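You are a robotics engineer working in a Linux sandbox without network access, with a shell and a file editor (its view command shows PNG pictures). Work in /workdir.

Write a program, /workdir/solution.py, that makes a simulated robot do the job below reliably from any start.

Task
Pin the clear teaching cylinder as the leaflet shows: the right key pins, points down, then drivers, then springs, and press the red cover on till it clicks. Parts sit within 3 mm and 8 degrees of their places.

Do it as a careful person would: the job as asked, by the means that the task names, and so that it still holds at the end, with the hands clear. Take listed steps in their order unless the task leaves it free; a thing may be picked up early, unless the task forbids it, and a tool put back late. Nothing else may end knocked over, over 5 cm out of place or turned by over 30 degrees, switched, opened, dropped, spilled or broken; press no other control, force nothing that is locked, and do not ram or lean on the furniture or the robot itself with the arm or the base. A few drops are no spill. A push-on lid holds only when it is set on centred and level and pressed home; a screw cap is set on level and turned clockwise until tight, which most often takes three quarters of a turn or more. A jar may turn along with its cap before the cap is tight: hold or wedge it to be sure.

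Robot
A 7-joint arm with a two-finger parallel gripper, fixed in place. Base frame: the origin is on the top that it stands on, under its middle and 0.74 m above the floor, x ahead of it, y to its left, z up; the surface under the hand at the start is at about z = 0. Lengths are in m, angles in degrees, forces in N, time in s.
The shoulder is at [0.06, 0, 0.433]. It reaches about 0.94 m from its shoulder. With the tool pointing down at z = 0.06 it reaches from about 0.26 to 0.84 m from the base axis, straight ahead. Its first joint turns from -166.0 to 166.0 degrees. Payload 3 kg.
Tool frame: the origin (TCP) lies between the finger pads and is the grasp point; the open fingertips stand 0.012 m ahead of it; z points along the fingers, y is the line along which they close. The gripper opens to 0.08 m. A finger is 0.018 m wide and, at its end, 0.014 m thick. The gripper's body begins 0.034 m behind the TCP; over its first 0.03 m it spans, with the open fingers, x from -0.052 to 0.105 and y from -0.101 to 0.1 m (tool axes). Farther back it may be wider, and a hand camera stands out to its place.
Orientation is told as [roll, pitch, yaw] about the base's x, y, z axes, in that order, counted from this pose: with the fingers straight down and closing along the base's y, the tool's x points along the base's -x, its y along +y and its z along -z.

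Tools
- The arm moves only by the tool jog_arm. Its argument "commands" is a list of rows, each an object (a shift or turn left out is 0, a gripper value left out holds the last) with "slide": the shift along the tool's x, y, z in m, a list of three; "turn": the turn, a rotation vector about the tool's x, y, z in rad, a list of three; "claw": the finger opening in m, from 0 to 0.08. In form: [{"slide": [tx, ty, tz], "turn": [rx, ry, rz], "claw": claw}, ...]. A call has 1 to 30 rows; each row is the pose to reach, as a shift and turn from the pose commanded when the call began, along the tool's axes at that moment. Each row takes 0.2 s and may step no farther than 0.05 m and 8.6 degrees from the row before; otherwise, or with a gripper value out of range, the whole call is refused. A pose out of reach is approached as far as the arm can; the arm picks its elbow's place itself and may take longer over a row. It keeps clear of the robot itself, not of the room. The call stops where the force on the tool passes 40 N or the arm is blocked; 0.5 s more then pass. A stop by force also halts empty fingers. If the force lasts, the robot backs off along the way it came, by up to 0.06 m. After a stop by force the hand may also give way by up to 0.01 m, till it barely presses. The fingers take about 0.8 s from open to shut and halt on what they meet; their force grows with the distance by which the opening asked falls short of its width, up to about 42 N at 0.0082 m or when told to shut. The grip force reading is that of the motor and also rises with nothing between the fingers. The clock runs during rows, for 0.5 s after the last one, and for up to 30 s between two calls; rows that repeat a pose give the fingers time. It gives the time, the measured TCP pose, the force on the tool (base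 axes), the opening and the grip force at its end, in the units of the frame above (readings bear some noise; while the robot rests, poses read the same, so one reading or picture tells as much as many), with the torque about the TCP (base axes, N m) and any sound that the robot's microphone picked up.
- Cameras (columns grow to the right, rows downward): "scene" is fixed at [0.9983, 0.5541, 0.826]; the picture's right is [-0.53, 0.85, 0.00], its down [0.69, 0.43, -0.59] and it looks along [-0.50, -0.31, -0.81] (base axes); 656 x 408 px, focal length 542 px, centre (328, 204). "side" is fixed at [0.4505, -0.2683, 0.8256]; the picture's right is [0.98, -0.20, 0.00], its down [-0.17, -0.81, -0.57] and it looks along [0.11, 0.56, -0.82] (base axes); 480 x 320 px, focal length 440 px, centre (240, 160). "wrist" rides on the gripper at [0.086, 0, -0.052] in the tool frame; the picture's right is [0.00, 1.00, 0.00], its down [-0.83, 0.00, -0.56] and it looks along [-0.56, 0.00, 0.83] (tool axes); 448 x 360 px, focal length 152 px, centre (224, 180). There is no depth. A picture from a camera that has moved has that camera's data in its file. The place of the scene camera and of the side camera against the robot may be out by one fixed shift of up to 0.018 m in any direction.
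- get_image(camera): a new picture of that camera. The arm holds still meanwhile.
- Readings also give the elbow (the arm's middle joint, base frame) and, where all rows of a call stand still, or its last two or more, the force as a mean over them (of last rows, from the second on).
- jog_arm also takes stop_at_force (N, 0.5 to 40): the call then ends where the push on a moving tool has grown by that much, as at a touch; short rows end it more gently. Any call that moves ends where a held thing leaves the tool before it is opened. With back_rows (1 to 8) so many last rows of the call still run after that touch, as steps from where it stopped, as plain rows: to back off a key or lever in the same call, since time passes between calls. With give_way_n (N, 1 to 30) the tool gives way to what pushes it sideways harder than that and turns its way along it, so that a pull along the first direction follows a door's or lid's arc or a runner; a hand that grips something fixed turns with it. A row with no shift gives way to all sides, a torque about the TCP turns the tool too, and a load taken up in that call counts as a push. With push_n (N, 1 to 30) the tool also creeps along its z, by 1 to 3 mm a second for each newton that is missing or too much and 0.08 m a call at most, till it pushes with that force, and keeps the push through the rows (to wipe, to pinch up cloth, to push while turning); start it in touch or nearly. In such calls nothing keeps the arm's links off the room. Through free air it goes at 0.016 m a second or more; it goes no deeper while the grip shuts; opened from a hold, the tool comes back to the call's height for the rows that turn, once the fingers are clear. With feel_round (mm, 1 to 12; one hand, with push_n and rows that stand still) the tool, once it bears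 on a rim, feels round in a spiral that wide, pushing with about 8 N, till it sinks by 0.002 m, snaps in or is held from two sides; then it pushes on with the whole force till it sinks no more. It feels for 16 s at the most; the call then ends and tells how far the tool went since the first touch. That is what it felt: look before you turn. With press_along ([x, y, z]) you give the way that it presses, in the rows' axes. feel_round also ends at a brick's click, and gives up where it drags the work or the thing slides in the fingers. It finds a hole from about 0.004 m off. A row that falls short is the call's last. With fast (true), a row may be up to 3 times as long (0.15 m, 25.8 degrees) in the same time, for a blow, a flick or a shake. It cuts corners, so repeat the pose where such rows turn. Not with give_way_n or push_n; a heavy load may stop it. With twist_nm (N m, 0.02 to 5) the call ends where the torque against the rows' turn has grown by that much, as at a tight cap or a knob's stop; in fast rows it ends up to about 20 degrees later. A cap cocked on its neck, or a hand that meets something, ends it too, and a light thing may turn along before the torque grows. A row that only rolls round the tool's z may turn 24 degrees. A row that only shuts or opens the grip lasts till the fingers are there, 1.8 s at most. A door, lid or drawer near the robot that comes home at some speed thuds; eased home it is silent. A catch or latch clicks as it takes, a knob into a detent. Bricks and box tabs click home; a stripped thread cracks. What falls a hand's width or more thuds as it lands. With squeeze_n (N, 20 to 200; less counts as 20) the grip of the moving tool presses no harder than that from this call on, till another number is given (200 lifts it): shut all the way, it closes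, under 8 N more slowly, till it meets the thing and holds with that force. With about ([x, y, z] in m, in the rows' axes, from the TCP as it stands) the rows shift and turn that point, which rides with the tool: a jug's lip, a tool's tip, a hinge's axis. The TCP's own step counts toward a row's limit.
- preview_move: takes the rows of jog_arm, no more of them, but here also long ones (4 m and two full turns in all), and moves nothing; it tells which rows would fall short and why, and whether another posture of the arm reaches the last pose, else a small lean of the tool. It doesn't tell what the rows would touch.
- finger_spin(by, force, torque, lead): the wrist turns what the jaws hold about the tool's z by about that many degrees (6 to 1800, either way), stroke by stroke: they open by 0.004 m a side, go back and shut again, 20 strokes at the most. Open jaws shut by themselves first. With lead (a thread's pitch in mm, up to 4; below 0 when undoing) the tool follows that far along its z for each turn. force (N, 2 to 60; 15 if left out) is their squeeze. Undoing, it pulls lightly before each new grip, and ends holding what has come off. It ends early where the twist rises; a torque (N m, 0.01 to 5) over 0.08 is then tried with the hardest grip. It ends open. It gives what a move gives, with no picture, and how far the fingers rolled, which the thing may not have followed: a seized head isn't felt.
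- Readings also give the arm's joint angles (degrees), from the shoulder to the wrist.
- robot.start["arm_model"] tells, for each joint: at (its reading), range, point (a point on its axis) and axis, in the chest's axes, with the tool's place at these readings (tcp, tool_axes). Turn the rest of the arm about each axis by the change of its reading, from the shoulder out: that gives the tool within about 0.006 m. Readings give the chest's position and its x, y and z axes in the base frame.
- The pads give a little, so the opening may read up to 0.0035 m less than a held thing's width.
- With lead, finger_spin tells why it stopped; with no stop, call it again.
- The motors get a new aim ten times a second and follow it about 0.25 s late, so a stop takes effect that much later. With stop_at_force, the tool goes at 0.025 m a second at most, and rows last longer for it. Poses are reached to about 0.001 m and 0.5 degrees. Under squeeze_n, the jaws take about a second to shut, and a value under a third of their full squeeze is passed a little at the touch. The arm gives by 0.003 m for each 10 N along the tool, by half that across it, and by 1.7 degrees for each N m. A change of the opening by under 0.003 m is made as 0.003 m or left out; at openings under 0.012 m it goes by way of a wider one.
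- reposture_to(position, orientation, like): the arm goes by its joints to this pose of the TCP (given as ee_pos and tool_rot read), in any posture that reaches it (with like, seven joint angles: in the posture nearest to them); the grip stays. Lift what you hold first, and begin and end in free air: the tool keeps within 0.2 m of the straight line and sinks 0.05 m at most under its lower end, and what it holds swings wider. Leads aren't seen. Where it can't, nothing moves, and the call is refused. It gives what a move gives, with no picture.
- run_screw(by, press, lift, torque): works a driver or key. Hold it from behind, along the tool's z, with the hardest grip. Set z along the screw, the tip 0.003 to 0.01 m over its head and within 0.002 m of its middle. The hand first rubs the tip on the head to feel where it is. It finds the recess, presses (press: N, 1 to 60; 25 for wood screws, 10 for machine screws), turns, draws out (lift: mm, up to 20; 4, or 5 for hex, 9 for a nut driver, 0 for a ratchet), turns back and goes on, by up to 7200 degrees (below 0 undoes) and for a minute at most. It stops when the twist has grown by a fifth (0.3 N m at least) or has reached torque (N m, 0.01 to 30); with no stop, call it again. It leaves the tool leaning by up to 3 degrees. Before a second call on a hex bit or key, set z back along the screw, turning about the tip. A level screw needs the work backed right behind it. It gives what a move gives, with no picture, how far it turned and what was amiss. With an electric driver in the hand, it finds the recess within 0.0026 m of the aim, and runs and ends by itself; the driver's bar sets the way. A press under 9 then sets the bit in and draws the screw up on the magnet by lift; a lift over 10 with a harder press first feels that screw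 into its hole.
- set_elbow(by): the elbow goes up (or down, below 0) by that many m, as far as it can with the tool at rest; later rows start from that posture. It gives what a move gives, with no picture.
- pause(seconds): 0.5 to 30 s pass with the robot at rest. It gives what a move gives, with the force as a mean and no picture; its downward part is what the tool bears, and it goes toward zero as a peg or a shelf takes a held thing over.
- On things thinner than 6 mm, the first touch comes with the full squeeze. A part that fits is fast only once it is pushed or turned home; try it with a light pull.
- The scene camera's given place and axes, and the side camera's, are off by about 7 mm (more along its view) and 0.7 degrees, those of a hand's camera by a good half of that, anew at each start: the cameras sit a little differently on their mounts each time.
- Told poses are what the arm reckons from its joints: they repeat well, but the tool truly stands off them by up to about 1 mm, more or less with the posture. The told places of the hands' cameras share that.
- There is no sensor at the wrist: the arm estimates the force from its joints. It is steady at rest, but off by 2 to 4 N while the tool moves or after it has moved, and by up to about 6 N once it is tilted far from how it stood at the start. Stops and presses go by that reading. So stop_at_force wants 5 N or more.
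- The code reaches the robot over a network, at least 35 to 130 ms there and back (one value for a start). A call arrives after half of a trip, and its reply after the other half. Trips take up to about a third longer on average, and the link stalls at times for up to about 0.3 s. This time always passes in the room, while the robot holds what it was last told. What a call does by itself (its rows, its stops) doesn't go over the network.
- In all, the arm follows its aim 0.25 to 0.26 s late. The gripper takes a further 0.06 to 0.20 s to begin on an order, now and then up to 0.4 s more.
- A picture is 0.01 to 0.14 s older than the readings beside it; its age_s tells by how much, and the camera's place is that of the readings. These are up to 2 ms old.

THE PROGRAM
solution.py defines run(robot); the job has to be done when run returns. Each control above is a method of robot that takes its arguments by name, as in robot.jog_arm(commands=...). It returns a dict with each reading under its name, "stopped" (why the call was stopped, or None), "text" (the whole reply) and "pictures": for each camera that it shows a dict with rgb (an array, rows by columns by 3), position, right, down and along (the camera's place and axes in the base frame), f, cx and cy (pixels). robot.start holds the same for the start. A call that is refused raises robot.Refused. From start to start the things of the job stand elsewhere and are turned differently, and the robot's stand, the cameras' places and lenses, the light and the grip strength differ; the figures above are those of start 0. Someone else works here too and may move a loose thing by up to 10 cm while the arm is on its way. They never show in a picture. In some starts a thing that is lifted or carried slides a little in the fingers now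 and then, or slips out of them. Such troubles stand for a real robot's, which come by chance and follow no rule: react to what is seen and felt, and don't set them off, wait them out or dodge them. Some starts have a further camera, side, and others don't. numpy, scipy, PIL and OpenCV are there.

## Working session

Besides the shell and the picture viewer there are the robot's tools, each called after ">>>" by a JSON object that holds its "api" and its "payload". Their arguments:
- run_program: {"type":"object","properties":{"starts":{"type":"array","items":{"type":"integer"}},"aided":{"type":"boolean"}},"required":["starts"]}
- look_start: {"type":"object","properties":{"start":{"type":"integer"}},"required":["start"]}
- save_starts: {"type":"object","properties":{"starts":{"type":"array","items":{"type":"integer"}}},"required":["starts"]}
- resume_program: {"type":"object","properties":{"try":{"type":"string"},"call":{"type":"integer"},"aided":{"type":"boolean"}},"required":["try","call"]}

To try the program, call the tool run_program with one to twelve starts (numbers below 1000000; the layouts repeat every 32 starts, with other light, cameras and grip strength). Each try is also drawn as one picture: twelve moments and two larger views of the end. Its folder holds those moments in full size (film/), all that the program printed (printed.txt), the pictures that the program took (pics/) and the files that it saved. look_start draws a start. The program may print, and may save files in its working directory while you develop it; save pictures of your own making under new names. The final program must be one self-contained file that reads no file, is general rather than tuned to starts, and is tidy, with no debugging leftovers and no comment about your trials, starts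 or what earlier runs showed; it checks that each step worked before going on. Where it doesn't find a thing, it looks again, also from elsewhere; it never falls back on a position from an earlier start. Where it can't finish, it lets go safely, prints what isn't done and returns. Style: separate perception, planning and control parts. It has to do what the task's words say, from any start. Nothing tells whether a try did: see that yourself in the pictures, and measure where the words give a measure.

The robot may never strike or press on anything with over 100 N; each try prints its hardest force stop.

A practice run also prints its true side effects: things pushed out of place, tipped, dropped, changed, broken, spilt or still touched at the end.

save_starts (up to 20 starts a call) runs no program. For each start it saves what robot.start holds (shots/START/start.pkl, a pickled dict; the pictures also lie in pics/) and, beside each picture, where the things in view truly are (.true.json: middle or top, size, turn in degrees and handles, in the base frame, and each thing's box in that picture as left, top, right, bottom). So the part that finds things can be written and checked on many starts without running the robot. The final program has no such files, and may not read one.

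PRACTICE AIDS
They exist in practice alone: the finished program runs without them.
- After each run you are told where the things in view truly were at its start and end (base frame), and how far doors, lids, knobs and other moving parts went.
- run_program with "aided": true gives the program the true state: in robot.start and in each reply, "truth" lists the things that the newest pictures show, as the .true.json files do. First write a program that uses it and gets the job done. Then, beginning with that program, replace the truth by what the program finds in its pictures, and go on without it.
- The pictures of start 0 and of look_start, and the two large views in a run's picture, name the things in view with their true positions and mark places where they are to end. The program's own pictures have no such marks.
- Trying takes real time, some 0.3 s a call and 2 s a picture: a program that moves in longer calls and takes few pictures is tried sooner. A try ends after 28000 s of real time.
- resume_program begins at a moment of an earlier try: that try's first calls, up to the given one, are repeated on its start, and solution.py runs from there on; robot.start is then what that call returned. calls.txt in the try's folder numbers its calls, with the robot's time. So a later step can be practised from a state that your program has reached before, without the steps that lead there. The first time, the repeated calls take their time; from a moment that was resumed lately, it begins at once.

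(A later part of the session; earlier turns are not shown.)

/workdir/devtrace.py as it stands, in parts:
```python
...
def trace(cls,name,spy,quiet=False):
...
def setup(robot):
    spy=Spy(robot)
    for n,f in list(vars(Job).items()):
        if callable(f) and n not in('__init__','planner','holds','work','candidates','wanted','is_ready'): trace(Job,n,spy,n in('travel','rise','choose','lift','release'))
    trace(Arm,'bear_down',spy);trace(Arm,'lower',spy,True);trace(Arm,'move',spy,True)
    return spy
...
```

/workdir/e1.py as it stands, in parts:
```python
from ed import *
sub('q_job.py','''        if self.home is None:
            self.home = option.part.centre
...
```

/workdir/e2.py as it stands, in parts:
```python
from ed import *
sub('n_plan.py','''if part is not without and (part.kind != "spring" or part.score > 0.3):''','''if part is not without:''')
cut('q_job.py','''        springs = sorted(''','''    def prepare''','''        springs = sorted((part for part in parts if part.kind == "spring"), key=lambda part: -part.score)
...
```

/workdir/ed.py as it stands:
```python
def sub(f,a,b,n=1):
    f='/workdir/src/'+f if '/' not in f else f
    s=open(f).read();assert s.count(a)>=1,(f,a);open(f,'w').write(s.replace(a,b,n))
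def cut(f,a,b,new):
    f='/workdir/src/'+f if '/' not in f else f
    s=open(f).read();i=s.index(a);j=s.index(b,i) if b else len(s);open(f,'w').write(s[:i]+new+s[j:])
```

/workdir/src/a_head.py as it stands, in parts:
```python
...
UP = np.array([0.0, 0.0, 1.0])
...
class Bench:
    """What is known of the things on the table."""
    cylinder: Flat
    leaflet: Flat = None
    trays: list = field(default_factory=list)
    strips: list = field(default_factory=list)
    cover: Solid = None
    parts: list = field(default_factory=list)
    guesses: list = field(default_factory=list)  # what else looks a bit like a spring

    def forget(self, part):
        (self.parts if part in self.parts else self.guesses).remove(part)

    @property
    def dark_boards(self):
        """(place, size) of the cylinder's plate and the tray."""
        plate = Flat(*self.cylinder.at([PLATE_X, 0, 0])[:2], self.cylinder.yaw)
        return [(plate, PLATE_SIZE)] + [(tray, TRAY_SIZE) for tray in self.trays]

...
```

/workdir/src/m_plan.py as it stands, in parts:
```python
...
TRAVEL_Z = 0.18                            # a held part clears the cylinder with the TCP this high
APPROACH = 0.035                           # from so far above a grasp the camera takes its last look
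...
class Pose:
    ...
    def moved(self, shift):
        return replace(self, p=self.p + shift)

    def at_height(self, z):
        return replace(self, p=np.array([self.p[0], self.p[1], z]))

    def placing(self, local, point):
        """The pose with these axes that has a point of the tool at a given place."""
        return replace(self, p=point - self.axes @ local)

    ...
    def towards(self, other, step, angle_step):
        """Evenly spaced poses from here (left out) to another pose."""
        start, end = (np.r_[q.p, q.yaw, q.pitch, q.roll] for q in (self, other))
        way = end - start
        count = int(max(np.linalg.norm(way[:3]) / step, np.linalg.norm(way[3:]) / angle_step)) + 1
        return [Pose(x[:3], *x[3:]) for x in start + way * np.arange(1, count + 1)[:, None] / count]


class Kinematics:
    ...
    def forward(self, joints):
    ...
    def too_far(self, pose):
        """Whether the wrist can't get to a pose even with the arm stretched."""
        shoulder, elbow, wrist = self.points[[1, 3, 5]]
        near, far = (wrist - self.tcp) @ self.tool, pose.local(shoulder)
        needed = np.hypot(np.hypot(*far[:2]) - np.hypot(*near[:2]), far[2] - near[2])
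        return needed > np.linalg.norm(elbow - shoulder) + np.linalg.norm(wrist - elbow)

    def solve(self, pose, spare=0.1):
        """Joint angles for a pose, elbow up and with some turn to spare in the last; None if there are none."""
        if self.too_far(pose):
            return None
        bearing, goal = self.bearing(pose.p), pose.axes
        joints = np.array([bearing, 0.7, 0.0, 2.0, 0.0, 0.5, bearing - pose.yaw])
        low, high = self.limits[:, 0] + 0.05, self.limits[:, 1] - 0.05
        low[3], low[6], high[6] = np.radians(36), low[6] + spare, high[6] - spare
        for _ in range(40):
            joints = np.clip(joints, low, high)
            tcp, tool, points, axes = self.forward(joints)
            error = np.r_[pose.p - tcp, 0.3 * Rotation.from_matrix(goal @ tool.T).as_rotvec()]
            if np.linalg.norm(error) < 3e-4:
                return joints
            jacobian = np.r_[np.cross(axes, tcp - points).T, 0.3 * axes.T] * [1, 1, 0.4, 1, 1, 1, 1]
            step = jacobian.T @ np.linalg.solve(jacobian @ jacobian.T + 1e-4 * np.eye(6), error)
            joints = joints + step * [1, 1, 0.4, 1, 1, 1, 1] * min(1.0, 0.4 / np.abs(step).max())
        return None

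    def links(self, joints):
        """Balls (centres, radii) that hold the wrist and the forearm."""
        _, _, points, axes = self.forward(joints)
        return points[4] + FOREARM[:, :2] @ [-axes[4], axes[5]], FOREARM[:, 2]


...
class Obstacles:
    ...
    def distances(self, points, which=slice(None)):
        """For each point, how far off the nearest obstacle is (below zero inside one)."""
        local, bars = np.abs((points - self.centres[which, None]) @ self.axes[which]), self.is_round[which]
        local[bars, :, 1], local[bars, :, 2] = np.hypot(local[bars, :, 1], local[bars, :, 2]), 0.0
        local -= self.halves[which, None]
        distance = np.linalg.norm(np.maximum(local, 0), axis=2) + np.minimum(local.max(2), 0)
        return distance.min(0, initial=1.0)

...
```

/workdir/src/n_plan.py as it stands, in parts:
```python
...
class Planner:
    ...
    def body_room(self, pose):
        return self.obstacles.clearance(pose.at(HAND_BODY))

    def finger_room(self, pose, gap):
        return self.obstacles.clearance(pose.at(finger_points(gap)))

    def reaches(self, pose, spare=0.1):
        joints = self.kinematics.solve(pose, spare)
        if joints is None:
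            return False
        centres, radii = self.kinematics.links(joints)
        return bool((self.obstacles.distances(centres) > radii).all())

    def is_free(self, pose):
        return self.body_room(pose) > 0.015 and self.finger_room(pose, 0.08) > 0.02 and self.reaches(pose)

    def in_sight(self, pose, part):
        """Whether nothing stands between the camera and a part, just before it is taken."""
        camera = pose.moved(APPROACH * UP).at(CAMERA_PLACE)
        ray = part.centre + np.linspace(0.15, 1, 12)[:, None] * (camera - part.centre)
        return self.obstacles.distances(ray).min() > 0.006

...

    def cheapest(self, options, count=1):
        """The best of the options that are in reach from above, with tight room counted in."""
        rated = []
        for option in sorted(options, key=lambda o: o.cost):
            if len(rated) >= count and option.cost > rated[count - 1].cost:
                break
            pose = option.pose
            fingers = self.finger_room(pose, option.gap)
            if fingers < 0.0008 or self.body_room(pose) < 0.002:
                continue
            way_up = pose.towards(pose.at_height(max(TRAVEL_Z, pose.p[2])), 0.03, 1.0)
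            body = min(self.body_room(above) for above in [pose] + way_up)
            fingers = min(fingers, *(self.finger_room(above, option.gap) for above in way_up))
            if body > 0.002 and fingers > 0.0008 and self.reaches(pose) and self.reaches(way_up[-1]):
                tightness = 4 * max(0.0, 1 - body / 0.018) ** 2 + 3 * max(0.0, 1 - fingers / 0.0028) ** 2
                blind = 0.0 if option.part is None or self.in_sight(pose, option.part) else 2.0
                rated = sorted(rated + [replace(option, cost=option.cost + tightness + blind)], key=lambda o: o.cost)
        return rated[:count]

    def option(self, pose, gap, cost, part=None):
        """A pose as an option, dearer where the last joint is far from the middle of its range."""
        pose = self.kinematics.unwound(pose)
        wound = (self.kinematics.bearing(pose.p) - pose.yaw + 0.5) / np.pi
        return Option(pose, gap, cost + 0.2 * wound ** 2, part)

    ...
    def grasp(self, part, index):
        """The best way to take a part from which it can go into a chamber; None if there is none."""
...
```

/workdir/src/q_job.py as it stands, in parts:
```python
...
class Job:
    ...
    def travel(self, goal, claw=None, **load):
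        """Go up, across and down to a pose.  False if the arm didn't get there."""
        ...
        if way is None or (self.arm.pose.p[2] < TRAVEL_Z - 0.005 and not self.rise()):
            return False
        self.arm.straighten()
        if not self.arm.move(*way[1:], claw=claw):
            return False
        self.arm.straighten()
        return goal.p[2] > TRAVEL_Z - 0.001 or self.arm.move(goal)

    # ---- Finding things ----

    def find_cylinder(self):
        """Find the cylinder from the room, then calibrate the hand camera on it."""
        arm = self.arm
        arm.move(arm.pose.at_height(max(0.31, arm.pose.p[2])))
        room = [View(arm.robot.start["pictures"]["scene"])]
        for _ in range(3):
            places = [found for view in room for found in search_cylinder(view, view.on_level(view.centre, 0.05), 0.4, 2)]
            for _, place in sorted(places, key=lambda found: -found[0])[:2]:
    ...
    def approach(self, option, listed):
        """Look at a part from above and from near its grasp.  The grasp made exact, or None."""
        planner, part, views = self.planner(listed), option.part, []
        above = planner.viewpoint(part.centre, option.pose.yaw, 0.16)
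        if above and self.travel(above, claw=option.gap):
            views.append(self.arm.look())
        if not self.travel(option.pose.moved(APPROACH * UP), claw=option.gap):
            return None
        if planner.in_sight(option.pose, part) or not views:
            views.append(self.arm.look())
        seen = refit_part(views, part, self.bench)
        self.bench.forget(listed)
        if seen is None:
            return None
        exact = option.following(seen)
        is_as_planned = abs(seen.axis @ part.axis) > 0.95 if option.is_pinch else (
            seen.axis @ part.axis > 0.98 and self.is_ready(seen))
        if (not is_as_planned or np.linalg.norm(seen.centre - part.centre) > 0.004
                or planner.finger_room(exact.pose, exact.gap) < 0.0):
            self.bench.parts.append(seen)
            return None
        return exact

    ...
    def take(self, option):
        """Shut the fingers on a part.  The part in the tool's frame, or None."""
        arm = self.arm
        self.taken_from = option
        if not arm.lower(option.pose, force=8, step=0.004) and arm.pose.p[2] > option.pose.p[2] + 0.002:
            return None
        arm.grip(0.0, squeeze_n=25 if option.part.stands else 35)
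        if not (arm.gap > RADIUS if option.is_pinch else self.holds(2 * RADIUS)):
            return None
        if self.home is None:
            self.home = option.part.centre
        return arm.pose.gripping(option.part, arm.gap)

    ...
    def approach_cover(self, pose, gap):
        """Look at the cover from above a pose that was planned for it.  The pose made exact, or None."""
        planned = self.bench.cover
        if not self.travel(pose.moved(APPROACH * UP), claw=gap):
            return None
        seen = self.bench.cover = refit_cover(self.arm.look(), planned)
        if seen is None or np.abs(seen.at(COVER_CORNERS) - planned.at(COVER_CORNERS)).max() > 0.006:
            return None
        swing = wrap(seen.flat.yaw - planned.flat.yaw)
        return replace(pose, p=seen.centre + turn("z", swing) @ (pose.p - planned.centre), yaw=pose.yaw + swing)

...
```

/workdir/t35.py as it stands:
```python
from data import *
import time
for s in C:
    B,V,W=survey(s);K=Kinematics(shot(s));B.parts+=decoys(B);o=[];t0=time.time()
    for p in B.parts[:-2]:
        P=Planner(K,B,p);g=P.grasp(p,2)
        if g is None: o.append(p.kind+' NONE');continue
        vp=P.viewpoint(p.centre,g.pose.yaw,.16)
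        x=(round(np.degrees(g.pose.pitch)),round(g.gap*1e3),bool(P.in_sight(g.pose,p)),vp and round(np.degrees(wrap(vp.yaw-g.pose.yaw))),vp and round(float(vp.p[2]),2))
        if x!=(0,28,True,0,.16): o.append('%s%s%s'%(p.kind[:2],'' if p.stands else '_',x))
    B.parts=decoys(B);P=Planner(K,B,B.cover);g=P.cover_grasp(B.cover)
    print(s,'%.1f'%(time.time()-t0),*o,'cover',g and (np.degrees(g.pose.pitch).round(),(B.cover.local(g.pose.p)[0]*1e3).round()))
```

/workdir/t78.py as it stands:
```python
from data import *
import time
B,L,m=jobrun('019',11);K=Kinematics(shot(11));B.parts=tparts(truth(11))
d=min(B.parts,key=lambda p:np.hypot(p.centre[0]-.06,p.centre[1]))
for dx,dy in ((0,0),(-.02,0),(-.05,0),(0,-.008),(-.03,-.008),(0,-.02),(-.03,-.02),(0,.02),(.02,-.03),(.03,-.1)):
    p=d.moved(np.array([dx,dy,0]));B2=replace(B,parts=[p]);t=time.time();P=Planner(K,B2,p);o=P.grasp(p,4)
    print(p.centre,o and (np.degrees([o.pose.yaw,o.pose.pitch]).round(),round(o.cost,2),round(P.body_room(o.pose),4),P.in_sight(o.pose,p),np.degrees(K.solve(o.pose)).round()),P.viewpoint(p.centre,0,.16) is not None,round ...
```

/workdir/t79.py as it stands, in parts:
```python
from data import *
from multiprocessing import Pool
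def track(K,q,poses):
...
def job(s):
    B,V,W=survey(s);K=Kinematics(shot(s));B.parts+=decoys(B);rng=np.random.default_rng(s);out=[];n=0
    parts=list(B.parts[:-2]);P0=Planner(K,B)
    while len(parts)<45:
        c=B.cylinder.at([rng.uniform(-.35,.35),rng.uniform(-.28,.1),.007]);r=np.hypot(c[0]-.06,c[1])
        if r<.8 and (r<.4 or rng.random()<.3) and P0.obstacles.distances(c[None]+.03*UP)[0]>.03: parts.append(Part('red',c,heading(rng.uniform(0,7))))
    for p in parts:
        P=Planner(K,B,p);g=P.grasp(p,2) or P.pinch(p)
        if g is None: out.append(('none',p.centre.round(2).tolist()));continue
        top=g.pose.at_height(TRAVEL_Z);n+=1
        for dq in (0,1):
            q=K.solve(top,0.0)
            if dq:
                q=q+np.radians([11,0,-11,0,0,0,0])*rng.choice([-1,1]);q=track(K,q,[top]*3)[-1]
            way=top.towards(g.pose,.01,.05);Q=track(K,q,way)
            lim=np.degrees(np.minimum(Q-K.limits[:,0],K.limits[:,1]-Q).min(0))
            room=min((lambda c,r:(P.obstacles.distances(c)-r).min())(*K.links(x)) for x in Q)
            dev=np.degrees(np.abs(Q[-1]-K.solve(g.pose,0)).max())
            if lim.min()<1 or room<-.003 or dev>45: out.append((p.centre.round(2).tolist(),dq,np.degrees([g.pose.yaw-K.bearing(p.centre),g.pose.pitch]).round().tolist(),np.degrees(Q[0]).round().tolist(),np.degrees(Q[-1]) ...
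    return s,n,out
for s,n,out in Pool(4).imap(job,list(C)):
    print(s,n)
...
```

```bash
cd /workdir && python3 - <<'E'
from ed import *
cut('m_plan.py','    def solve(self','    def links(','''    def solve(self, pose, spare=0.1, start=None):
        """Joint angles for a pose, with some turn to spare in the last; None if there are none.

        They are those of the plain posture, elbow up; or, from a start, those that a straight move ends with.
        """
        if self.too_far(pose):
            return None
        bearing, goal = self.bearing(pose.p), pose.axes
        joints = np.array([bearing, 0.7, 0.0, 2.0, 0.0, 0.5, bearing - pose.yaw]) if start is None else start
        shares = np.array([1, 1, 0.4 if start is None else 1, 1, 1, 1, 1])
        low, high = self.limits[:, 0] + 0.05, self.limits[:, 1] - 0.05
        low[3], low[6], high[6] = np.radians(36), low[6] + spare, high[6] - spare
        for _ in range(40):
            joints = np.clip(joints, low, high)
            tcp, tool, points, axes = self.forward(joints)
            error = np.r_[pose.p - tcp, 0.3 * Rotation.from_matrix(goal @ tool.T).as_rotvec()]
            if np.linalg.norm(error) < 3e-4:
                return joints
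            jacobian = np.r_[np.cross(axes, tcp - points).T, 0.3 * axes.T] * shares
            step = jacobian.T @ np.linalg.solve(jacobian @ jacobian.T + 1e-4 * np.eye(6), error)
            joints = joints + step * shares * min(1.0, 0.4 / np.abs(step).max())
        return None

''')
cut('n_plan.py','    def reaches(self','    def is_free(','''    def has_room(self, joints):
        """Whether there is such a posture, with the forearm clear."""
        if joints is None:
            return False
        centres, radii = self.kinematics.links(joints)
        return bool((self.obstacles.distances(centres) > radii).all())

    def reaches(self, pose, spare=0.1):
        return self.has_room(self.kinematics.solve(pose, spare))

    def twist(self, pose):
        """How far the arm twists on its way down to a pose; endless if it can't get there."""
        top = pose.at_height(max(TRAVEL_Z, pose.p[2]))
        plain = joints = self.kinematics.solve(top)
        for below in top.towards(pose, 0.02, 1.0):
            joints = self.kinematics.solve(below, start=joints) if self.has_room(joints) else None
        return np.linalg.norm((joints - plain)[::2]) if self.has_room(joints) else np.inf

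''')
cut('n_plan.py','    def cheapest(self','    def option(','''    def drawbacks(self, option):
        """What tight room, a hidden part and a twisted arm add to an option's cost, one after the other."""
        pose = option.pose
        way_up = pose.towards(pose.at_height(max(TRAVEL_Z, pose.p[2])), 0.03, 1.0)
        fingers = self.finger_room(pose, option.gap)
        yield 3 * max(0.0, 1 - fingers / 0.0028) ** 2 if fingers > 0.0008 else np.inf
        body = self.body_room(pose)
        if body > 0.002:
            body = min(body, *map(self.body_room, way_up))
        yield 4 * max(0.0, 1 - body / 0.018) ** 2 if body > 0.002 else np.inf
        yield 0.0 if all(self.finger_room(above, option.gap) > 0.0008 for above in way_up) else np.inf
        yield 0.0 if option.part is None or self.in_sight(pose, option.part) else 2.0
        yield max(0.0, self.twist(pose) - 0.25) ** 2 * 4

    def cheapest(self, options, count=1):
        """The best of the options that are in reach from above."""
        rated = []
        for option in sorted(options, key=lambda o: o.cost):
            limit = rated[-1].cost if len(rated) == count else np.inf
            if option.cost >= limit:
                break
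            for cost in itertools.accumulate(self.drawbacks(option), initial=option.cost):
                if cost >= limit:
                    break
            else:
                rated = sorted(rated + [replace(option, cost=cost)], key=lambda o: o.cost)[:count]
        return rated

''')
E
sed -i 's/or dev>45:/or np.degrees(np.linalg.norm((Q[-1]-Q[0])[::2]))>55:/; s/^for s,n,out in Pool(4).imap(job,list(C)):/for s,n,out in Pool(2).imap(job,[1,10,13,15,20,38]):/; s/P=Planner(K,B,p);g=P.grasp(p,2) or P.pinch(p)/t0=time.time();P=Planner(K,B,p);g=P.grasp(p,2) or P.pinch(p);T.append(time.time()-t0)/; s/out=\[\];n=0/out=[];n=0;T=[]/; s/return s,n,out/return s,(n,np.round([np.mean(T),max(T)],1)),out/; s/^from multi/import time\nfrom multi/' t79.py; export OMP_NUM_THREADS=1 OPENBLAS_NUM_THREADS=1; time python3 t79.py; python3 t78.py
```

```text
1 (44, array([1. , 8.8]))
   none [0.57, -0.13, 0.01]
   [0.49, -0.14, 0.01] 1 [-51.0, -16.0] [-11.0, 16.0, -10.0, 147.0, -54.0, 12.0, 101.0] [18.0, 56.0, -39.0, 127.0, -77.0, -17.0, 142.0] room 0.046 dev 66
   [0.43, -0.12, 0.01] 0 [123.0, 22.0] [6.0, 10.0, -25.0, 155.0, -77.0, 14.0, -48.0] [-1.0, 42.0, -14.0, 134.0, -118.0, 11.0, 2.0] room 0.094 dev 114
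   [0.43, -0.12, 0.01] 1 [123.0, 22.0] [-5.0, 9.0, -14.0, 155.0, -79.0, 16.0, -47.0] [-8.0, 41.0, -8.0, 135.0, -117.0, 15.0, -3.0] room 0.094 dev 112
10 (45, array([ 1.3, 23. ]))
   [0.36, -0.01, 0.01] 0 [88.0, 22.0] [15.0, 1.0, -14.0, 166.0, -56.0, 26.0, -30.0] [19.0, 40.0, -18.0, 146.0, -93.0, 10.0, 14.0] room 0.055 dev 60
   [0.36, -0.01, 0.01] 1 [88.0, 22.0] [4.0, 1.0, -3.0, 166.0, -57.0, 26.0, -30.0] [7.0, 39.0, -8.0, 146.0, -96.0, 17.0, 13.0] room 0.056 dev 62
   [0.28, 0.22, 0.01] 0 [102.0, 22.0] [65.0, 2.0, -18.0, 166.0, -69.0, 23.0, -34.0] [63.0, 40.0, -14.0, 144.0, -110.0, 14.0, 15.0] room 0.022 dev 92
   [0.28, 0.22, 0.01] 1 [102.0, 22.0] [76.0, 2.0, -29.0, 166.0, -69.0, 22.0, -34.0] [71.0, 42.0, -20.0, 142.0, -111.0, 9.0, 19.0] room 0.022 dev 94
[0.137 0.234 0.015] (array([82., 35.]), np.float64(5.62), np.float64(0.0063), np.False_, array([ 76.,  35.,  -2., 150.,  -7.,  29.,  -1.])) True 1.2
[0.117 0.234 0.015] (array([97., 35.]), np.float64(6.49), np.float64(0.0057), np.False_, array([ 85.,  35.,  -4., 152., -15.,  28.,  -1.])) True 1.2
[0.087 0.234 0.015] (array([98., 35.]), np.float64(6.08), np.float64(0.0071), np.False_, array([ 89.,  35.,  -3., 152., -10.,  28.,  -1.])) True 1.2
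[0.137 0.226 0.015] None True 1.2
[0.107 0.226 0.015] None True 1.2
[0.137 0.214 0.015] None True 1.1
[0.107 0.214 0.015] None False 1.2
[0.137 0.254 0.015] (array([270., -25.]), np.float64(2.64), np.float64(0.0075), np.True_, array([  79.,   35.,   -4.,  153.,  -13.,   16., -181.])) True 1.2
[0.157 0.204 0.015] None True 1.2
[0.167 0.134 0.015] (array([ 8., 52.]), np.float64(2.51), np.float64(0.0139), np.True_, array([ 26.,  41.,   7., 152.,  25.,  38.,  -2.])) False 1.1multiprocessing.pool.RemoteTraceback: 
"""
Traceback (most recent call last):
  File "/workdir/t79.py", line 31, in job
    dev=np.degrees(np.abs(Q[-1]-K.solve(g.pose,0)).max())
                          ~~~~~^~~~~~~~~~~~~~~~~~
TypeError: unsupported operand type(s) for -: 'float' and 'NoneType'
"""

The above exception was the direct cause of the following exception:

Traceback (most recent call last):
  File "/workdir/t79.py", line 34, in <module>
    for s,n,out in Pool(2).imap(job,[1,10,13,15,20,38]):
                   ~~~~~~~~~~~~^^^^^^^^^^^^^^^^^^^^^^^^
TypeError: unsupported operand type(s) for -: 'float' and 'NoneType'

real	0m59.762s
user	1m56.417s
sys	0m0.206s
```

```bash
cd /workdir && sed -i 's/dev=np.degrees(np.abs(Q\[-1\]-K.solve(g.pose,0)).max())/dev=np.degrees(np.linalg.norm((Q[-1]-Q[0])[::2]))/; s/\[1,10,13,15,20,38\]/[13,15,20,38,14,4]/' t79.py; export OMP_NUM_THREADS=1 OPENBLAS_NUM_THREADS=1; time python3 t79.py; python3 t35.py; cat t39.py | head -30
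```

```text
13 (45, array([0.9, 9. ]))
   [0.03, 0.43, 0.01] 0 [-64.0, -15.0] [107.0, 14.0, -14.0, 149.0, -45.0, 14.0, 107.0] [121.0, 47.0, -28.0, 136.0, -56.0, -7.0, 128.0] room 0.026 dev 31
   [0.03, 0.43, 0.01] 1 [-64.0, -15.0] [97.0, 14.0, -5.0, 149.0, -50.0, 16.0, 110.0] [114.0, 45.0, -23.0, 132.0, -76.0, -2.0, 144.0] room 0.048 dev 49
   [0.04, 0.37, 0.01] 0 [120.0, 22.0] [116.0, 8.0, -24.0, 158.0, -78.0, 16.0, -45.0] [109.0, 42.0, -14.0, 136.0, -118.0, 13.0, 5.0] room 0.017 dev 65
   [0.04, 0.37, 0.01] 1 [120.0, 22.0] [105.0, 8.0, -13.0, 157.0, -79.0, 17.0, -44.0] [102.0, 41.0, -8.0, 137.0, -117.0, 17.0, -0.0] room 0.040 dev 58
   [0.4, 0.27, 0.01] 0 [-50.0, -15.0] [56.0, 14.0, -19.0, 151.0, -51.0, 8.0, 97.0] [76.0, 53.0, -37.0, 136.0, -55.0, -19.0, 118.0] room 0.106 dev 34
   [0.4, 0.27, 0.01] 1 [-50.0, -15.0] [46.0, 14.0, -11.0, 150.0, -56.0, 10.0, 101.0] [53.0, 46.0, -17.0, 125.0, -111.0, -1.0, 163.0] room 0.108 dev 84
   [0.27, 0.28, 0.01] 0 [40.0, -15.0] [21.0, 9.0, 41.0, 160.0, 87.0, 2.0, -119.0] [54.0, 41.0, 2.0, 137.0, 141.0, 13.0, -178.0] room 0.106 dev 96
   [0.27, 0.28, 0.01] 1 [40.0, -15.0] [10.0, 11.0, 52.0, 161.0, 85.0, -1.0, -118.0] [54.0, 41.0, 2.0, 137.0, 141.0, 13.0, -179.0] room 0.105 dev 107
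   [0.11, 0.33, 0.01] 0 [38.0, -15.0] [38.0, 10.0, 52.0, 160.0, 93.0, -1.0, -123.0] [82.0, 40.0, 1.0, 139.0, 144.0, 14.0, -180.0] room 0.070 dev 102
   [0.11, 0.33, 0.01] 1 [38.0, -15.0] [49.0, 8.0, 41.0, 161.0, 93.0, 2.0, -122.0] [82.0, 40.0, 1.0, 139.0, 144.0, 14.0, -179.0] room 0.070 dev 92
   [0.08, 0.36, 0.01] 1 [103.0, 33.0] [124.0, 10.0, -30.0, 156.0, -68.0, 31.0, -30.0] [123.0, 45.0, -27.0, 139.0, -85.0, 14.0, -1.0] room -0.003 dev 34
15 (45, array([0.7, 7.4]))
   [0.27, -0.19, 0.01] 0 [-120.0, 30.0] [-75.0, -1.0, 28.0, 169.0, 95.0, 27.0, 23.0] [-70.0, 40.0, 15.0, 148.0, 124.0, 24.0, -23.0] room 0.056 dev 57
   [0.27, -0.19, 0.01] 1 [-120.0, 30.0] [-86.0, -1.0, 39.0, 169.0, 95.0, 28.0, 23.0] [-77.0, 42.0, 19.0, 147.0, 126.0, 21.0, -27.0] room 0.056 dev 63
   [0.35, -0.12, 0.01] 0 [122.0, 30.0] [12.0, 2.0, -31.0, 166.0, -96.0, 25.0, -25.0] [5.0, 41.0, -16.0, 145.0, -125.0, 23.0, 20.0] room 0.036 dev 56
   [0.35, -0.12, 0.01] 1 [122.0, 30.0] [23.0, 2.0, -42.0, 166.0, -96.0, 25.0, -25.0] [11.0, 42.0, -20.0, 144.0, -127.0, 20.0, 24.0] room 0.013 dev 63
20 (45, array([ 1.1, 17. ]))
   [0.53, 0.27, 0.02] 1 [-98.0, -7.0] [27.0, 25.0, 4.0, 127.0, -18.0, 29.0, 113.0] [31.0, 47.0, -1.0, 119.0, -22.0, 16.0, 118.0] room 0.055 dev 9
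   [0.34, 0.3, 0.01] 0 [-43.0, -15.0] [66.0, 13.0, -24.0, 154.0, -59.0, 5.0, 98.0] [93.0, 60.0, -44.0, 139.0, -56.0, -29.0, 119.0] room 0.084 dev 39
38 (45, array([ 0.9, 11.4]))
   [0.32, -0.25, 0.01] 0 [126.0, 22.0] [-18.0, 8.0, -28.0, 158.0, -85.0, 13.0, -44.0] [-30.0, 41.0, -12.0, 137.0, -126.0, 14.0, 6.0] room 0.055 dev 67
   [0.32, -0.25, 0.01] 1 [126.0, 22.0] [-29.0, 8.0, -17.0, 158.0, -86.0, 15.0, -44.0] [-36.0, 40.0, -7.0, 138.0, -124.0, 17.0, 1.0] room 0.056 dev 60
   [0.4, -0.39, 0.01] 1 [-75.0, -15.0] [-46.0, 22.0, -1.0, 134.0, -36.0, 25.0, 109.0] [-39.0, 47.0, -10.0, 122.0, -44.0, 10.0, 122.0] room 0.122 dev 19
   [0.73, -0.27, 0.01] 0 [208.0, 30.0] [-52.0, 50.0, 29.0, 104.0, -16.0, 7.0, -206.0] [-46.0, 71.0, 23.0, 90.0, -18.0, -1.0, -209.0] room 0.003 dev 9
14 (45, array([ 1.2, 16.6]))
   [0.51, 0.44, 0.01] 1 [76.0, 22.0] [62.0, 40.0, -14.0, 102.0, -16.0, 48.0, -58.0] [61.0, 60.0, -13.0, 92.0, -15.0, 38.0, -55.0] room -0.006 dev 4
   [0.46, -0.06, 0.01] 0 [38.0, -22.0] [-62.0, 23.0, 57.0, 147.0, 109.0, -6.0, -149.0] [-20.0, 42.0, 9.0, 132.0, 140.0, 13.0, -182.0] room 0.171 dev 78
   [0.46, -0.06, 0.01] 1 [38.0, -22.0] [-57.0, 20.0, 53.0, 149.0, 103.0, -3.0, -141.0] [-20.0, 42.0, 9.0, 132.0, 140.0, 13.0, -181.0] room 0.170 dev 80
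   [0.4, -0.03, 0.01] 1 [131.0, 37.0] [56.0, 9.0, -54.0, 162.0, -107.0, 25.0, -18.0] [39.0, 46.0, -26.0, 142.0, -129.0, 23.0, 25.0] room 0.074 dev 58
4 (44, array([ 0.6, 10. ]))
   none [0.4, 0.22, 0.01]
from data import *
import time
for s in C:
    B,V,W=survey(s);K=Kinematics(shot(s));B.parts=decoys(B);P=Planner(K,B,B.cover);t0=time.time();g=P.cover_grasp(B.cover);d=P.cover_drag(B.cover,g)
    print(s,'%.1f'%(time.time()-t0),g and (np.degrees(g.pose.pitch).round(),(B.cover.flat.local(g.pose.p)[0]*1e3).round(),round(g.cost,1)),d and (np.degrees([d[0].pitch,d[1].pitch,d[0].yaw-K.bearing(d[0].p)]).round(),B.cover.flat.local(d[0].at(lowest_corner(d[0]))).round(3),(d[1].p-d[0].p).round(3)))
real	2m19.112s
user	4m7.281s
sys	0m0.261s
Traceback (most recent call last):
  File "/workdir/t35.py", line 12, in <module>
    print(s,'%.1f'%(time.time()-t0),*o,'cover',g and (np.degrees(g.pose.pitch).round(),(B.cover.local(g.pose.p)[0]*1e3).round()))
                                                                                        ^^^^^^^^^^^^^
AttributeError: 'Solid' object has no attribute 'local'
```

```bash
cd /workdir && python3 - <<'E'
from ed import *
sub('n_plan.py','''        """What tight room, a hidden part and a twisted arm add to an option's cost, one after the other."""
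        pose = option.pose
''','''        """What adds to an option's cost, in turn: failed attempts, tight room, a hidden part, a twisted arm."""
        pose = option.pose
        failures = sum(map(pose.is_like, self.bench.failed_poses))
        yield 3.0 * failures if failures < 2 else np.inf
''')
sub('n_plan.py','''        yield max(0.0, self.twist(pose) - 0.25) ** 2 * 4
''','''        twist = self.twist(pose)
        yield 4 * max(0.0, twist - 0.25) ** 2 if twist < 0.8 else np.inf
''')
sub('m_plan.py','''    def placing(self''','''    def is_like(self, other):
        return np.linalg.norm(self.p - other.p) < 0.02 and np.trace(self.axes.T @ other.axes) > 2.93

    def placing(self''')
sub('a_head.py','''    guesses: list = field(default_factory=list)  # what else looks a bit like a spring
''','''    guesses: list = field(default_factory=list)       # what else looks a bit like a spring
    failed_poses: list = field(default_factory=list)  # where the hand did not get to
''')
sub('q_job.py','''    # ---- Finding things ----
''','''    def hover(self, pose, gap):
        """Go to just above a grasp.  If that fails, the grasp is avoided from now on."""
        if self.travel(pose.moved(APPROACH * UP), claw=gap):
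            return True
        self.bench.failed_poses.append(pose)
        return False

    # ---- Finding things ----
''')
sub('q_job.py','''        if not self.travel(option.pose.moved(APPROACH * UP), claw=option.gap):
            return None
        if planner''','''        if not self.hover(option.pose, option.gap):
            return None
        if planner''')
sub('q_job.py','''        if not self.travel(pose.moved(APPROACH * UP), claw=gap):
            return None
        seen =''','''        if not self.hover(pose, gap):
            return None
        seen =''')
sub('q_job.py','''option.pose.p[2] + 0.002:
            return None
''','''option.pose.p[2] + 0.002:
            self.bench.failed_poses.append(option.pose)
            return None
''')
E
sed -i 's/B.cover.local/B.cover.flat.local/' t35.py;  export OMP_NUM_THREADS=1 OPENBLAS_NUM_THREADS=1; python3 t35.py & python3 t39.py > v/o39.txt; wait; cat v/o39.txt; sed -i "s/'travel','rise','choose','lift','release'/'travel','rise','choose','lift','release','hover'/" devtrace.py; ./build.sh body.py
```

```text
1 2.8 gr(0, 28, True, 0, 0.19) sp(0, 28, True, 60, 0.16) sp(0, 28, True, 30, 0.16) ye(0, 28, True, 0, 0.19) dr(0, 28, True, -30, 0.16) cover (np.float64(-20.0), np.float64(3.0))
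10 10.6 gr(0, 28, True, 0, 0.19) sp(0, 28, True, 60, 0.16) re(0, 28, True, 0, 0.19) dr(7, 28, True, 0, 0.16) dr(15, 28, True, 0, 0.16) sp(-7, 28, True, 0, 0.16) dr(15, 28, True, 0, 0.16) sp(7, 28, True, 0, 0.16) sp_(30, 28, True, 0, 0.16) cover (np.float64(0.0), np.float64(0.0))
13 4.6 sp(0, 28, True, 30, 0.16) re(0, 28, True, 0, 0.19) sp(-7, 28, True, 60, 0.16) sp_(-15, 28, True, 0, 0.16) ye(0, 28, True, 0, 0.19) dr(-7, 28, True, -90, 0.16) sp(-7, 28, True, 0, 0.19) dr(-15, 28, True, 0, 0.16) cover (np.float64(-10.0), np.float64(-13.0))
14 9.4 gr(-7, 28, True, 0, 0.19) re(-7, 28, True, 0, 0.19) ye(-7, 28, True, 0, 0.19) dr(7, 28, True, 0, 0.16) dr(7, 28, True, 0, 0.16) sp_(22, 28, True, 0, 0.16) cover (np.float64(0.0), np.float64(0.0))
15 3.0 gr(0, 28, True, 0, 0.19) sp(0, 28, True, 60, 0.16) ye(0, 28, True, 0, 0.19) dr(7, 28, True, 0, 0.16) cover (np.float64(0.0), np.float64(0.0))
16 3.6 gr(-7, 28, True, 0, 0.19) re(-7, 28, True, 0, 0.19) ye(-7, 28, True, 0, 0.16) dr(7, 28, True, 0, 0.16) sp_(-22, 28, True, 0, 0.19) cover (np.float64(10.0), np.float64(1.0))
17 8.3 gr(-7, 28, True, 0, 0.19) dr(-7, 28, True, 90, 0.16) re(-7, 28, True, 0, 0.19) dr(0, 28, True, 30, 0.16) dr(0, 28, True, 30, 0.16) sp(7, 28, True, 0, 0.16) ye(-7, 28, True, 0, 0.19) dr(0, 28, True, -60, 0.16) sp(-15, 28, True, 0, 0.16) cover (np.float64(0.0), np.float64(0.0))
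20 6.8 dr(0, 28, True, 0, 0.19) sp_(37, 28, True, 0, 0.16) re(-7, 28, True, 0, 0.19) sp(7, 28, True, 0, 0.16) ye(-7, 28, True, 0, 0.19) sp(7, 28, True, 0, 0.16) cover (np.float64(0.0), np.float64(0.0))
21 4.9 sp(0, 28, True, 30, 0.16) sp(0, 28, True, 30, 0.16) sp(0, 28, True, 60, 0.16) sp(0, 28, True, 0, 0.19) cover None
38 16.2 gr(-7, 28, True, 0, 0.19) sp(0, 28, True, 60, 0.16) re(-7, 28, True, 0, 0.19) dr(7, 28, True, 0, 0.16) ye(-7, 28, True, 0, 0.19) dr(-15, 28, True, -90, 0.16) sp_(22, 28, True, 0, 0.16) dr(15, 28, True, 0, 0.16) cover (np.float64(0.0), np.float64(0.0))
4 3.0 sp(0, 28, True, 60, 0.16) re(0, 28, True, 0, 0.19) cover None
8 5.4 gr(0, 28, True, 0, 0.19) re(-7, 28, True, 0, 0.19) ye(0, 28, True, 0, 0.19) sp(25, 28, True, 0, 0.16) cover (np.float64(-10.0), np.float64(-1.0))
1 0.4 (np.float64(-20.0), np.float64(3.0), np.float64(1.1)) (array([-20., -10.,   0.]), array([0.008, 0.   , 0.016]), array([-0.027,  0.033, -0.001]))
10 0.0 (np.float64(0.0), np.float64(0.0), np.float64(0.0)) None
13 0.3 (np.float64(-10.0), np.float64(-13.0), np.float64(0.9)) (array([-16.,  -2.,   0.]), array([-0.007,  0.003,  0.016]), array([-0.005, -0.041, -0.002]))
14 0.0 (np.float64(0.0), np.float64(0.0), np.float64(0.0)) None
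15 0.0 (np.float64(0.0), np.float64(0.0), np.float64(0.0)) None
16 0.1 (np.float64(10.0), np.float64(1.0), np.float64(0.5)) None
17 0.0 (np.float64(0.0), np.float64(0.0), np.float64(0.0)) None
20 0.0 (np.float64(0.0), np.float64(0.0), np.float64(0.0)) None
21 14.9 None (array([-20., -10.,  -0.]), array([-0.002,  0.008,  0.016]), array([-0.041, -0.011, -0.001]))
38 0.0 (np.float64(0.0), np.float64(0.0), np.float64(0.0)) None
4 1.7 None (array([-20., -10.,  25.]), array([-0.008, -0.002,  0.016]), array([ 0.008, -0.042, -0.001]))
8 0.1 (np.float64(-10.0), np.float64(-1.0), np.float64(0.5)) None
```

```bash
cd /workdir && for s in 10 14; do grep -o "take #[0-9-]* opt\[[a-z]*[^P]*P([^)]*)" runs/019_start$s/out.txt | sed 's/.*opt\[\(..\).*|/\1 /' | tr '\n' ';'; echo; done
```

```text
gr 128 0 0);re 135 0 0);pu 45 0 0);ye 135 0 0);bl 38 0 0);dr 60 -7 0);dr 38 0 0);dr 45 7 0);dr 38 15 0);dr 53 15 0);sp 105 30 0);sp 53 0 0);sp 60 0 0);sp 218 -7 0);sp 105 7 0);
gr 128 -7 0);re 128 -7 0);pu 45 0 0);ye 135 -7 0);bl 37 0 0);dr 180 -7 0);dr 45 0 0);dr 105 -7 0);dr 45 0 0);dr 37 0 0);sp 120 22 0);sp 45 0 0);sp 45 0 0);sp 60 0 0);sp 75 0 0);
```

>>> {"api": "run_program", "payload": {"starts": [11,4,12,1], "aided": true}}

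```text
start 11: the program ran to its end; ended at 613 s after 390 calls; force stops 1, the hardest at 40 N; side effects: none; picture: runs/024_start11/film.png
truly, at the start (base frame, m): green key pin middle [0.258, 0.545, 0.018], turned 94.0 degrees; brass driver pin middle [0.305, 0.226, 0.015], turned 87.0 degrees; pin spring middle [0.233, 0.721, 0.012], turned -142.0 degrees; red key pin middle [0.265, 0.457, 0.015], turned 94.0 degrees; brass driver pin middle [0.263, 0.228, 0.015], turned 87.0 degrees; pin spring middle [0.272, 0.615, 0.016], turned 90.0 degrees; purple key pin middle [0.381, 0.319, 0.017], turned -33.0 degrees; brass driver pin middle [0.221, 0.23, 0.015], turned 87.0 degrees; pin spring middle [0.23, 0.615, 0.016], turned 90.0 degrees; yellow key pin middle [0.261, 0.501, 0.017], turned 94.0 degrees; brass driver pin middle [0.179, 0.232, 0.015], turned 87.0 degrees; pin spring middle [0.188, 0.615, 0.016], turned 90.0 degrees; blue key pin middle [0.328, 0.328, 0.016], turned 154.0 degrees; brass driver pin middle [0.137, 0.234, 0.015], turned 87.0 degrees; pin spring middle [0.069, 0.619, 0.012], turned -106.0 degrees; red spring cover middle [0.19, 0.783, 0.008], turned 168.0 degrees
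truly, at the end (base frame, m): green key pin middle [0.165, 0.423, 0.067], turned 97.0 degrees; pin spring middle [0.165, 0.465, 0.115], turned -68.0 degrees; red key pin middle [0.165, 0.443, 0.07], turned 101.0 degrees; pin spring middle [0.166, 0.486, 0.115], turned 172.0 degrees; purple key pin middle [0.165, 0.465, 0.064], turned -104.0 degrees; pin spring middle [0.166, 0.507, 0.115], turned 165.0 degrees; yellow key pin middle [0.165, 0.486, 0.069], turned 102.0 degrees; pin spring middle [0.165, 0.444, 0.115], turned 15.0 degrees; blue key pin middle [0.166, 0.507, 0.066], turned -127.0 degrees; pin spring middle [0.165, 0.423, 0.115], turned -32.0 degrees; red spring cover middle [0.165, 0.465, 0.129], turned 90.0 degrees; teaching cylinder middle [0.165, 0.444, 0.064], turned 90.0 degrees; orange key pin middle [0.268, 0.413, 0.014], turned 94.0 degrees; pink key pin middle [0.31, 0.527, 0.023], turned 94.0 degrees; numbered pin rack middle [0.292, 0.481, 0.006], turned 94.0 degrees; spring rack middle [0.231, 0.615, 0.006], turned 90.0 degrees
Done: the key pins, drivers and springs are in, and the cover has clicked.

start 4: the program ran to its end; ended at 1013 s after 544 calls; force stops 1, the hardest at 40 N; side effects: none; picture: runs/024_start4/film.png
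truly, at the start (base frame, m): green key pin middle [0.668, 0.274, 0.014], turned -55.0 degrees; brass driver pin middle [0.457, 0.086, 0.015], turned 48.0 degrees; pin spring middle [0.779, 0.258, 0.012], turned 74.0 degrees; red key pin middle [0.566, 0.18, 0.015], turned 45.0 degrees; brass driver pin middle [0.426, 0.114, 0.015], turned 48.0 degrees; pin spring middle [0.698, 0.313, 0.016], turned 45.0 degrees; purple key pin middle [0.58, 0.041, 0.017], turned 79.0 degrees; brass driver pin middle [0.394, 0.142, 0.015], turned 48.0 degrees; pin spring middle [0.668, 0.343, 0.016], turned 45.0 degrees; yellow key pin middle [0.598, 0.211, 0.017], turned 45.0 degrees; brass driver pin middle [0.363, 0.17, 0.015], turned 48.0 degrees; pin spring middle [0.639, 0.373, 0.016], turned 45.0 degrees; blue key pin middle [0.621, 0.075, 0.016], turned -12.0 degrees; brass driver pin middle [0.332, 0.198, 0.015], turned 48.0 degrees; pin spring middle [0.561, 0.438, 0.012], turned -91.0 degrees; red spring cover middle [0.685, 0.513, 0.008], turned -153.0 degrees
truly, at the end (base frame, m): green key pin middle [0.484, 0.25, 0.067], turned -129.0 degrees; brass driver pin middle [0.5, 0.264, 0.092], turned 152.0 degrees; pin spring middle [0.544, 0.31, 0.115], turned 148.0 degrees; red key pin middle [0.5, 0.265, 0.07], turned 60.0 degrees; brass driver pin middle [0.543, 0.31, 0.092], turned 54.0 degrees; pin spring middle [0.529, 0.295, 0.115], turned 100.0 degrees; purple key pin middle [0.514, 0.28, 0.064], turned 5.0 degrees; brass driver pin middle [0.514, 0.28, 0.092], turned -8.0 degrees; pin spring middle [0.514, 0.28, 0.115], turned 120.0 degrees; yellow key pin middle [0.528, 0.295, 0.069], turned 46.0 degrees; brass driver pin middle [0.528, 0.295, 0.092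], turned 121.0 degrees; pin spring middle [0.499, 0.265, 0.115], turned 105.0 degrees; blue key pin middle [0.543, 0.31, 0.066], turned 77.0 degrees; brass driver pin middle [0.485, 0.25, 0.092], turned 127.0 degrees; pin spring middle [0.485, 0.25, 0.115], turned -68.0 degrees; red spring cover middle [0.514, 0.28, 0.128], turned -135.0 degrees
Done: the key pins, drivers and springs are in, and the cover has clicked.

start 12: the program ran to its end; ended at 584 s after 337 calls; force stops 1, the hardest at 40 N; side effects: none; picture: runs/024_start12/film.png
truly, at the start (base frame, m): green key pin middle [0.523, 0.299, 0.018], turned 45.0 degrees; brass driver pin middle [0.395, 0.089, 0.015], turned 68.0 degrees; pin spring middle [0.698, 0.33, 0.012], turned 55.0 degrees; red key pin middle [0.461, 0.237, 0.015], turned 45.0 degrees; brass driver pin middle [0.356, 0.105, 0.015], turned 68.0 degrees; pin spring middle [0.617, 0.332, 0.016], turned 51.0 degrees; purple key pin middle [0.511, 0.217, 0.021], turned 45.0 degrees; brass driver pin middle [0.317, 0.12, 0.015], turned 68.0 degrees; pin spring middle [0.585, 0.359, 0.016], turned 51.0 degrees; yellow key pin middle [0.492, 0.268, 0.017], turned 45.0 degrees; brass driver pin middle [0.278, 0.136, 0.015], turned 68.0 degrees; pin spring middle [0.552, 0.386, 0.016], turned 51.0 degrees; blue key pin middle [0.543, 0.142, 0.016], turned 123.0 degrees; brass driver pin middle [0.239, 0.152, 0.015], turned 68.0 degrees; pin spring middle [0.463, 0.507, 0.012], turned -84.0 degrees; red spring cover middle [0.617, 0.524, 0.008], turned -12.0 degrees
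truly, at the end (base frame, m): green key pin middle [0.377, 0.286, 0.067], turned 47.0 degrees; brass driver pin middle [0.391, 0.301, 0.092], turned 159.0 degrees; red key pin middle [0.391, 0.301, 0.07], turned 44.0 degrees; brass driver pin middle [0.421, 0.331, 0.092], turned 150.0 degrees; purple key pin middle [0.406, 0.316, 0.064], turned 91.0 degrees; brass driver pin middle [0.406, 0.316, 0.092], turned 160.0 degrees; yellow key pin middle [0.421, 0.331, 0.069], turned 44.0 degrees; brass driver pin middle [0.435, 0.346, 0.092], turned 172.0 degrees; blue key pin middle [0.435, 0.345, 0.066], turned -148.0 degrees; brass driver pin middle [0.376, 0.286, 0.092], turned 171.0 degrees; red spring cover middle [0.406, 0.316, 0.129], turned 45.0 degrees; teaching cylinder middle [0.391, 0.301, 0.064], turned 45.0 degrees; orange key pin middle [0.429, 0.206, 0.014], turned 45.0 degrees; pink key pin middle [0.543, 0.248, 0.023], turned 45.0 degrees; numbered pin rack middle [0.497, 0.232, 0.006], turned 45.0 degrees; spring rack middle [0.586, 0.358, 0.006], turned 51.0 degrees
Done: the key pins, drivers and springs are in, and the cover has clicked.

start 1: the program ran to its end; ended at 582 s after 354 calls; force stops 0; side effects: none; picture: runs/024_start1/film.png
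truly, at the start (base frame, m): green key pin middle [0.616, -0.323, 0.018], turned 0.0 degrees; brass driver pin middle [0.338, -0.368, 0.015], turned -16.0 degrees; pin spring middle [0.613, -0.441, 0.012], turned 24.0 degrees; red key pin middle [0.528, -0.323, 0.015], turned 0.0 degrees; brass driver pin middle [0.349, -0.327, 0.015], turned -16.0 degrees; pin spring middle [0.723, -0.386, 0.016], turned 1.0 degrees; purple key pin middle [0.567, -0.438, 0.017], turned -107.0 degrees; brass driver pin middle [0.361, -0.287, 0.015], turned -16.0 degrees; pin spring middle [0.722, -0.344, 0.016], turned 1.0 degrees; yellow key pin middle [0.572, -0.323, 0.017], turned 0.0 degrees; brass driver pin middle [0.372, -0.246, 0.015], turned -16.0 degrees; pin spring middle [0.721, -0.302, 0.016], turned 1.0 degrees; blue key pin middle [0.454, -0.414, 0.016], turned 135.0 degrees; brass driver pin middle [0.383, -0.206, 0.015], turned -16.0 degrees; pin spring middle [0.734, -0.161, 0.012], turned -85.0 degrees; red spring cover middle [0.847, -0.27, 0.008], turned 158.0 degrees
truly, at the end (base frame, m): green key pin middle [0.518, -0.214, 0.067], turned -1.0 degrees; brass driver pin middle [0.56, -0.214, 0.092], turned -84.0 degrees; pin spring middle [0.602, -0.214, 0.115], turned -43.0 degrees; red key pin middle [0.539, -0.214, 0.07], turned 28.0 degrees; brass driver pin middle [0.539, -0.215, 0.092], turned -78.0 degrees; pin spring middle [0.518, -0.214, 0.115], turned 95.0 degrees; purple key pin middle [0.561, -0.214, 0.064], turned 176.0 degrees; brass driver pin middle [0.518, -0.214, 0.092], turned -92.0 degrees; pin spring middle [0.561, -0.214, 0.115], turned 91.0 degrees; yellow key pin middle [0.581, -0.214, 0.069], turned 0.0 degrees; brass driver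 pin middle [0.581, -0.214, 0.092], turned -101.0 degrees; pin spring middle [0.54, -0.214, 0.115], turned 83.0 degrees; blue key pin middle [0.602, -0.214, 0.066], turned 56.0 degrees; brass driver pin middle [0.603, -0.213, 0.092], turned -71.0 degrees; pin spring middle [0.581, -0.214, 0.115], turned -41.0 degrees; red spring cover middle [0.56, -0.214, 0.128], turned -180.0 degrees
Done: the key pins, drivers and springs are in, and the cover has clicked.
```

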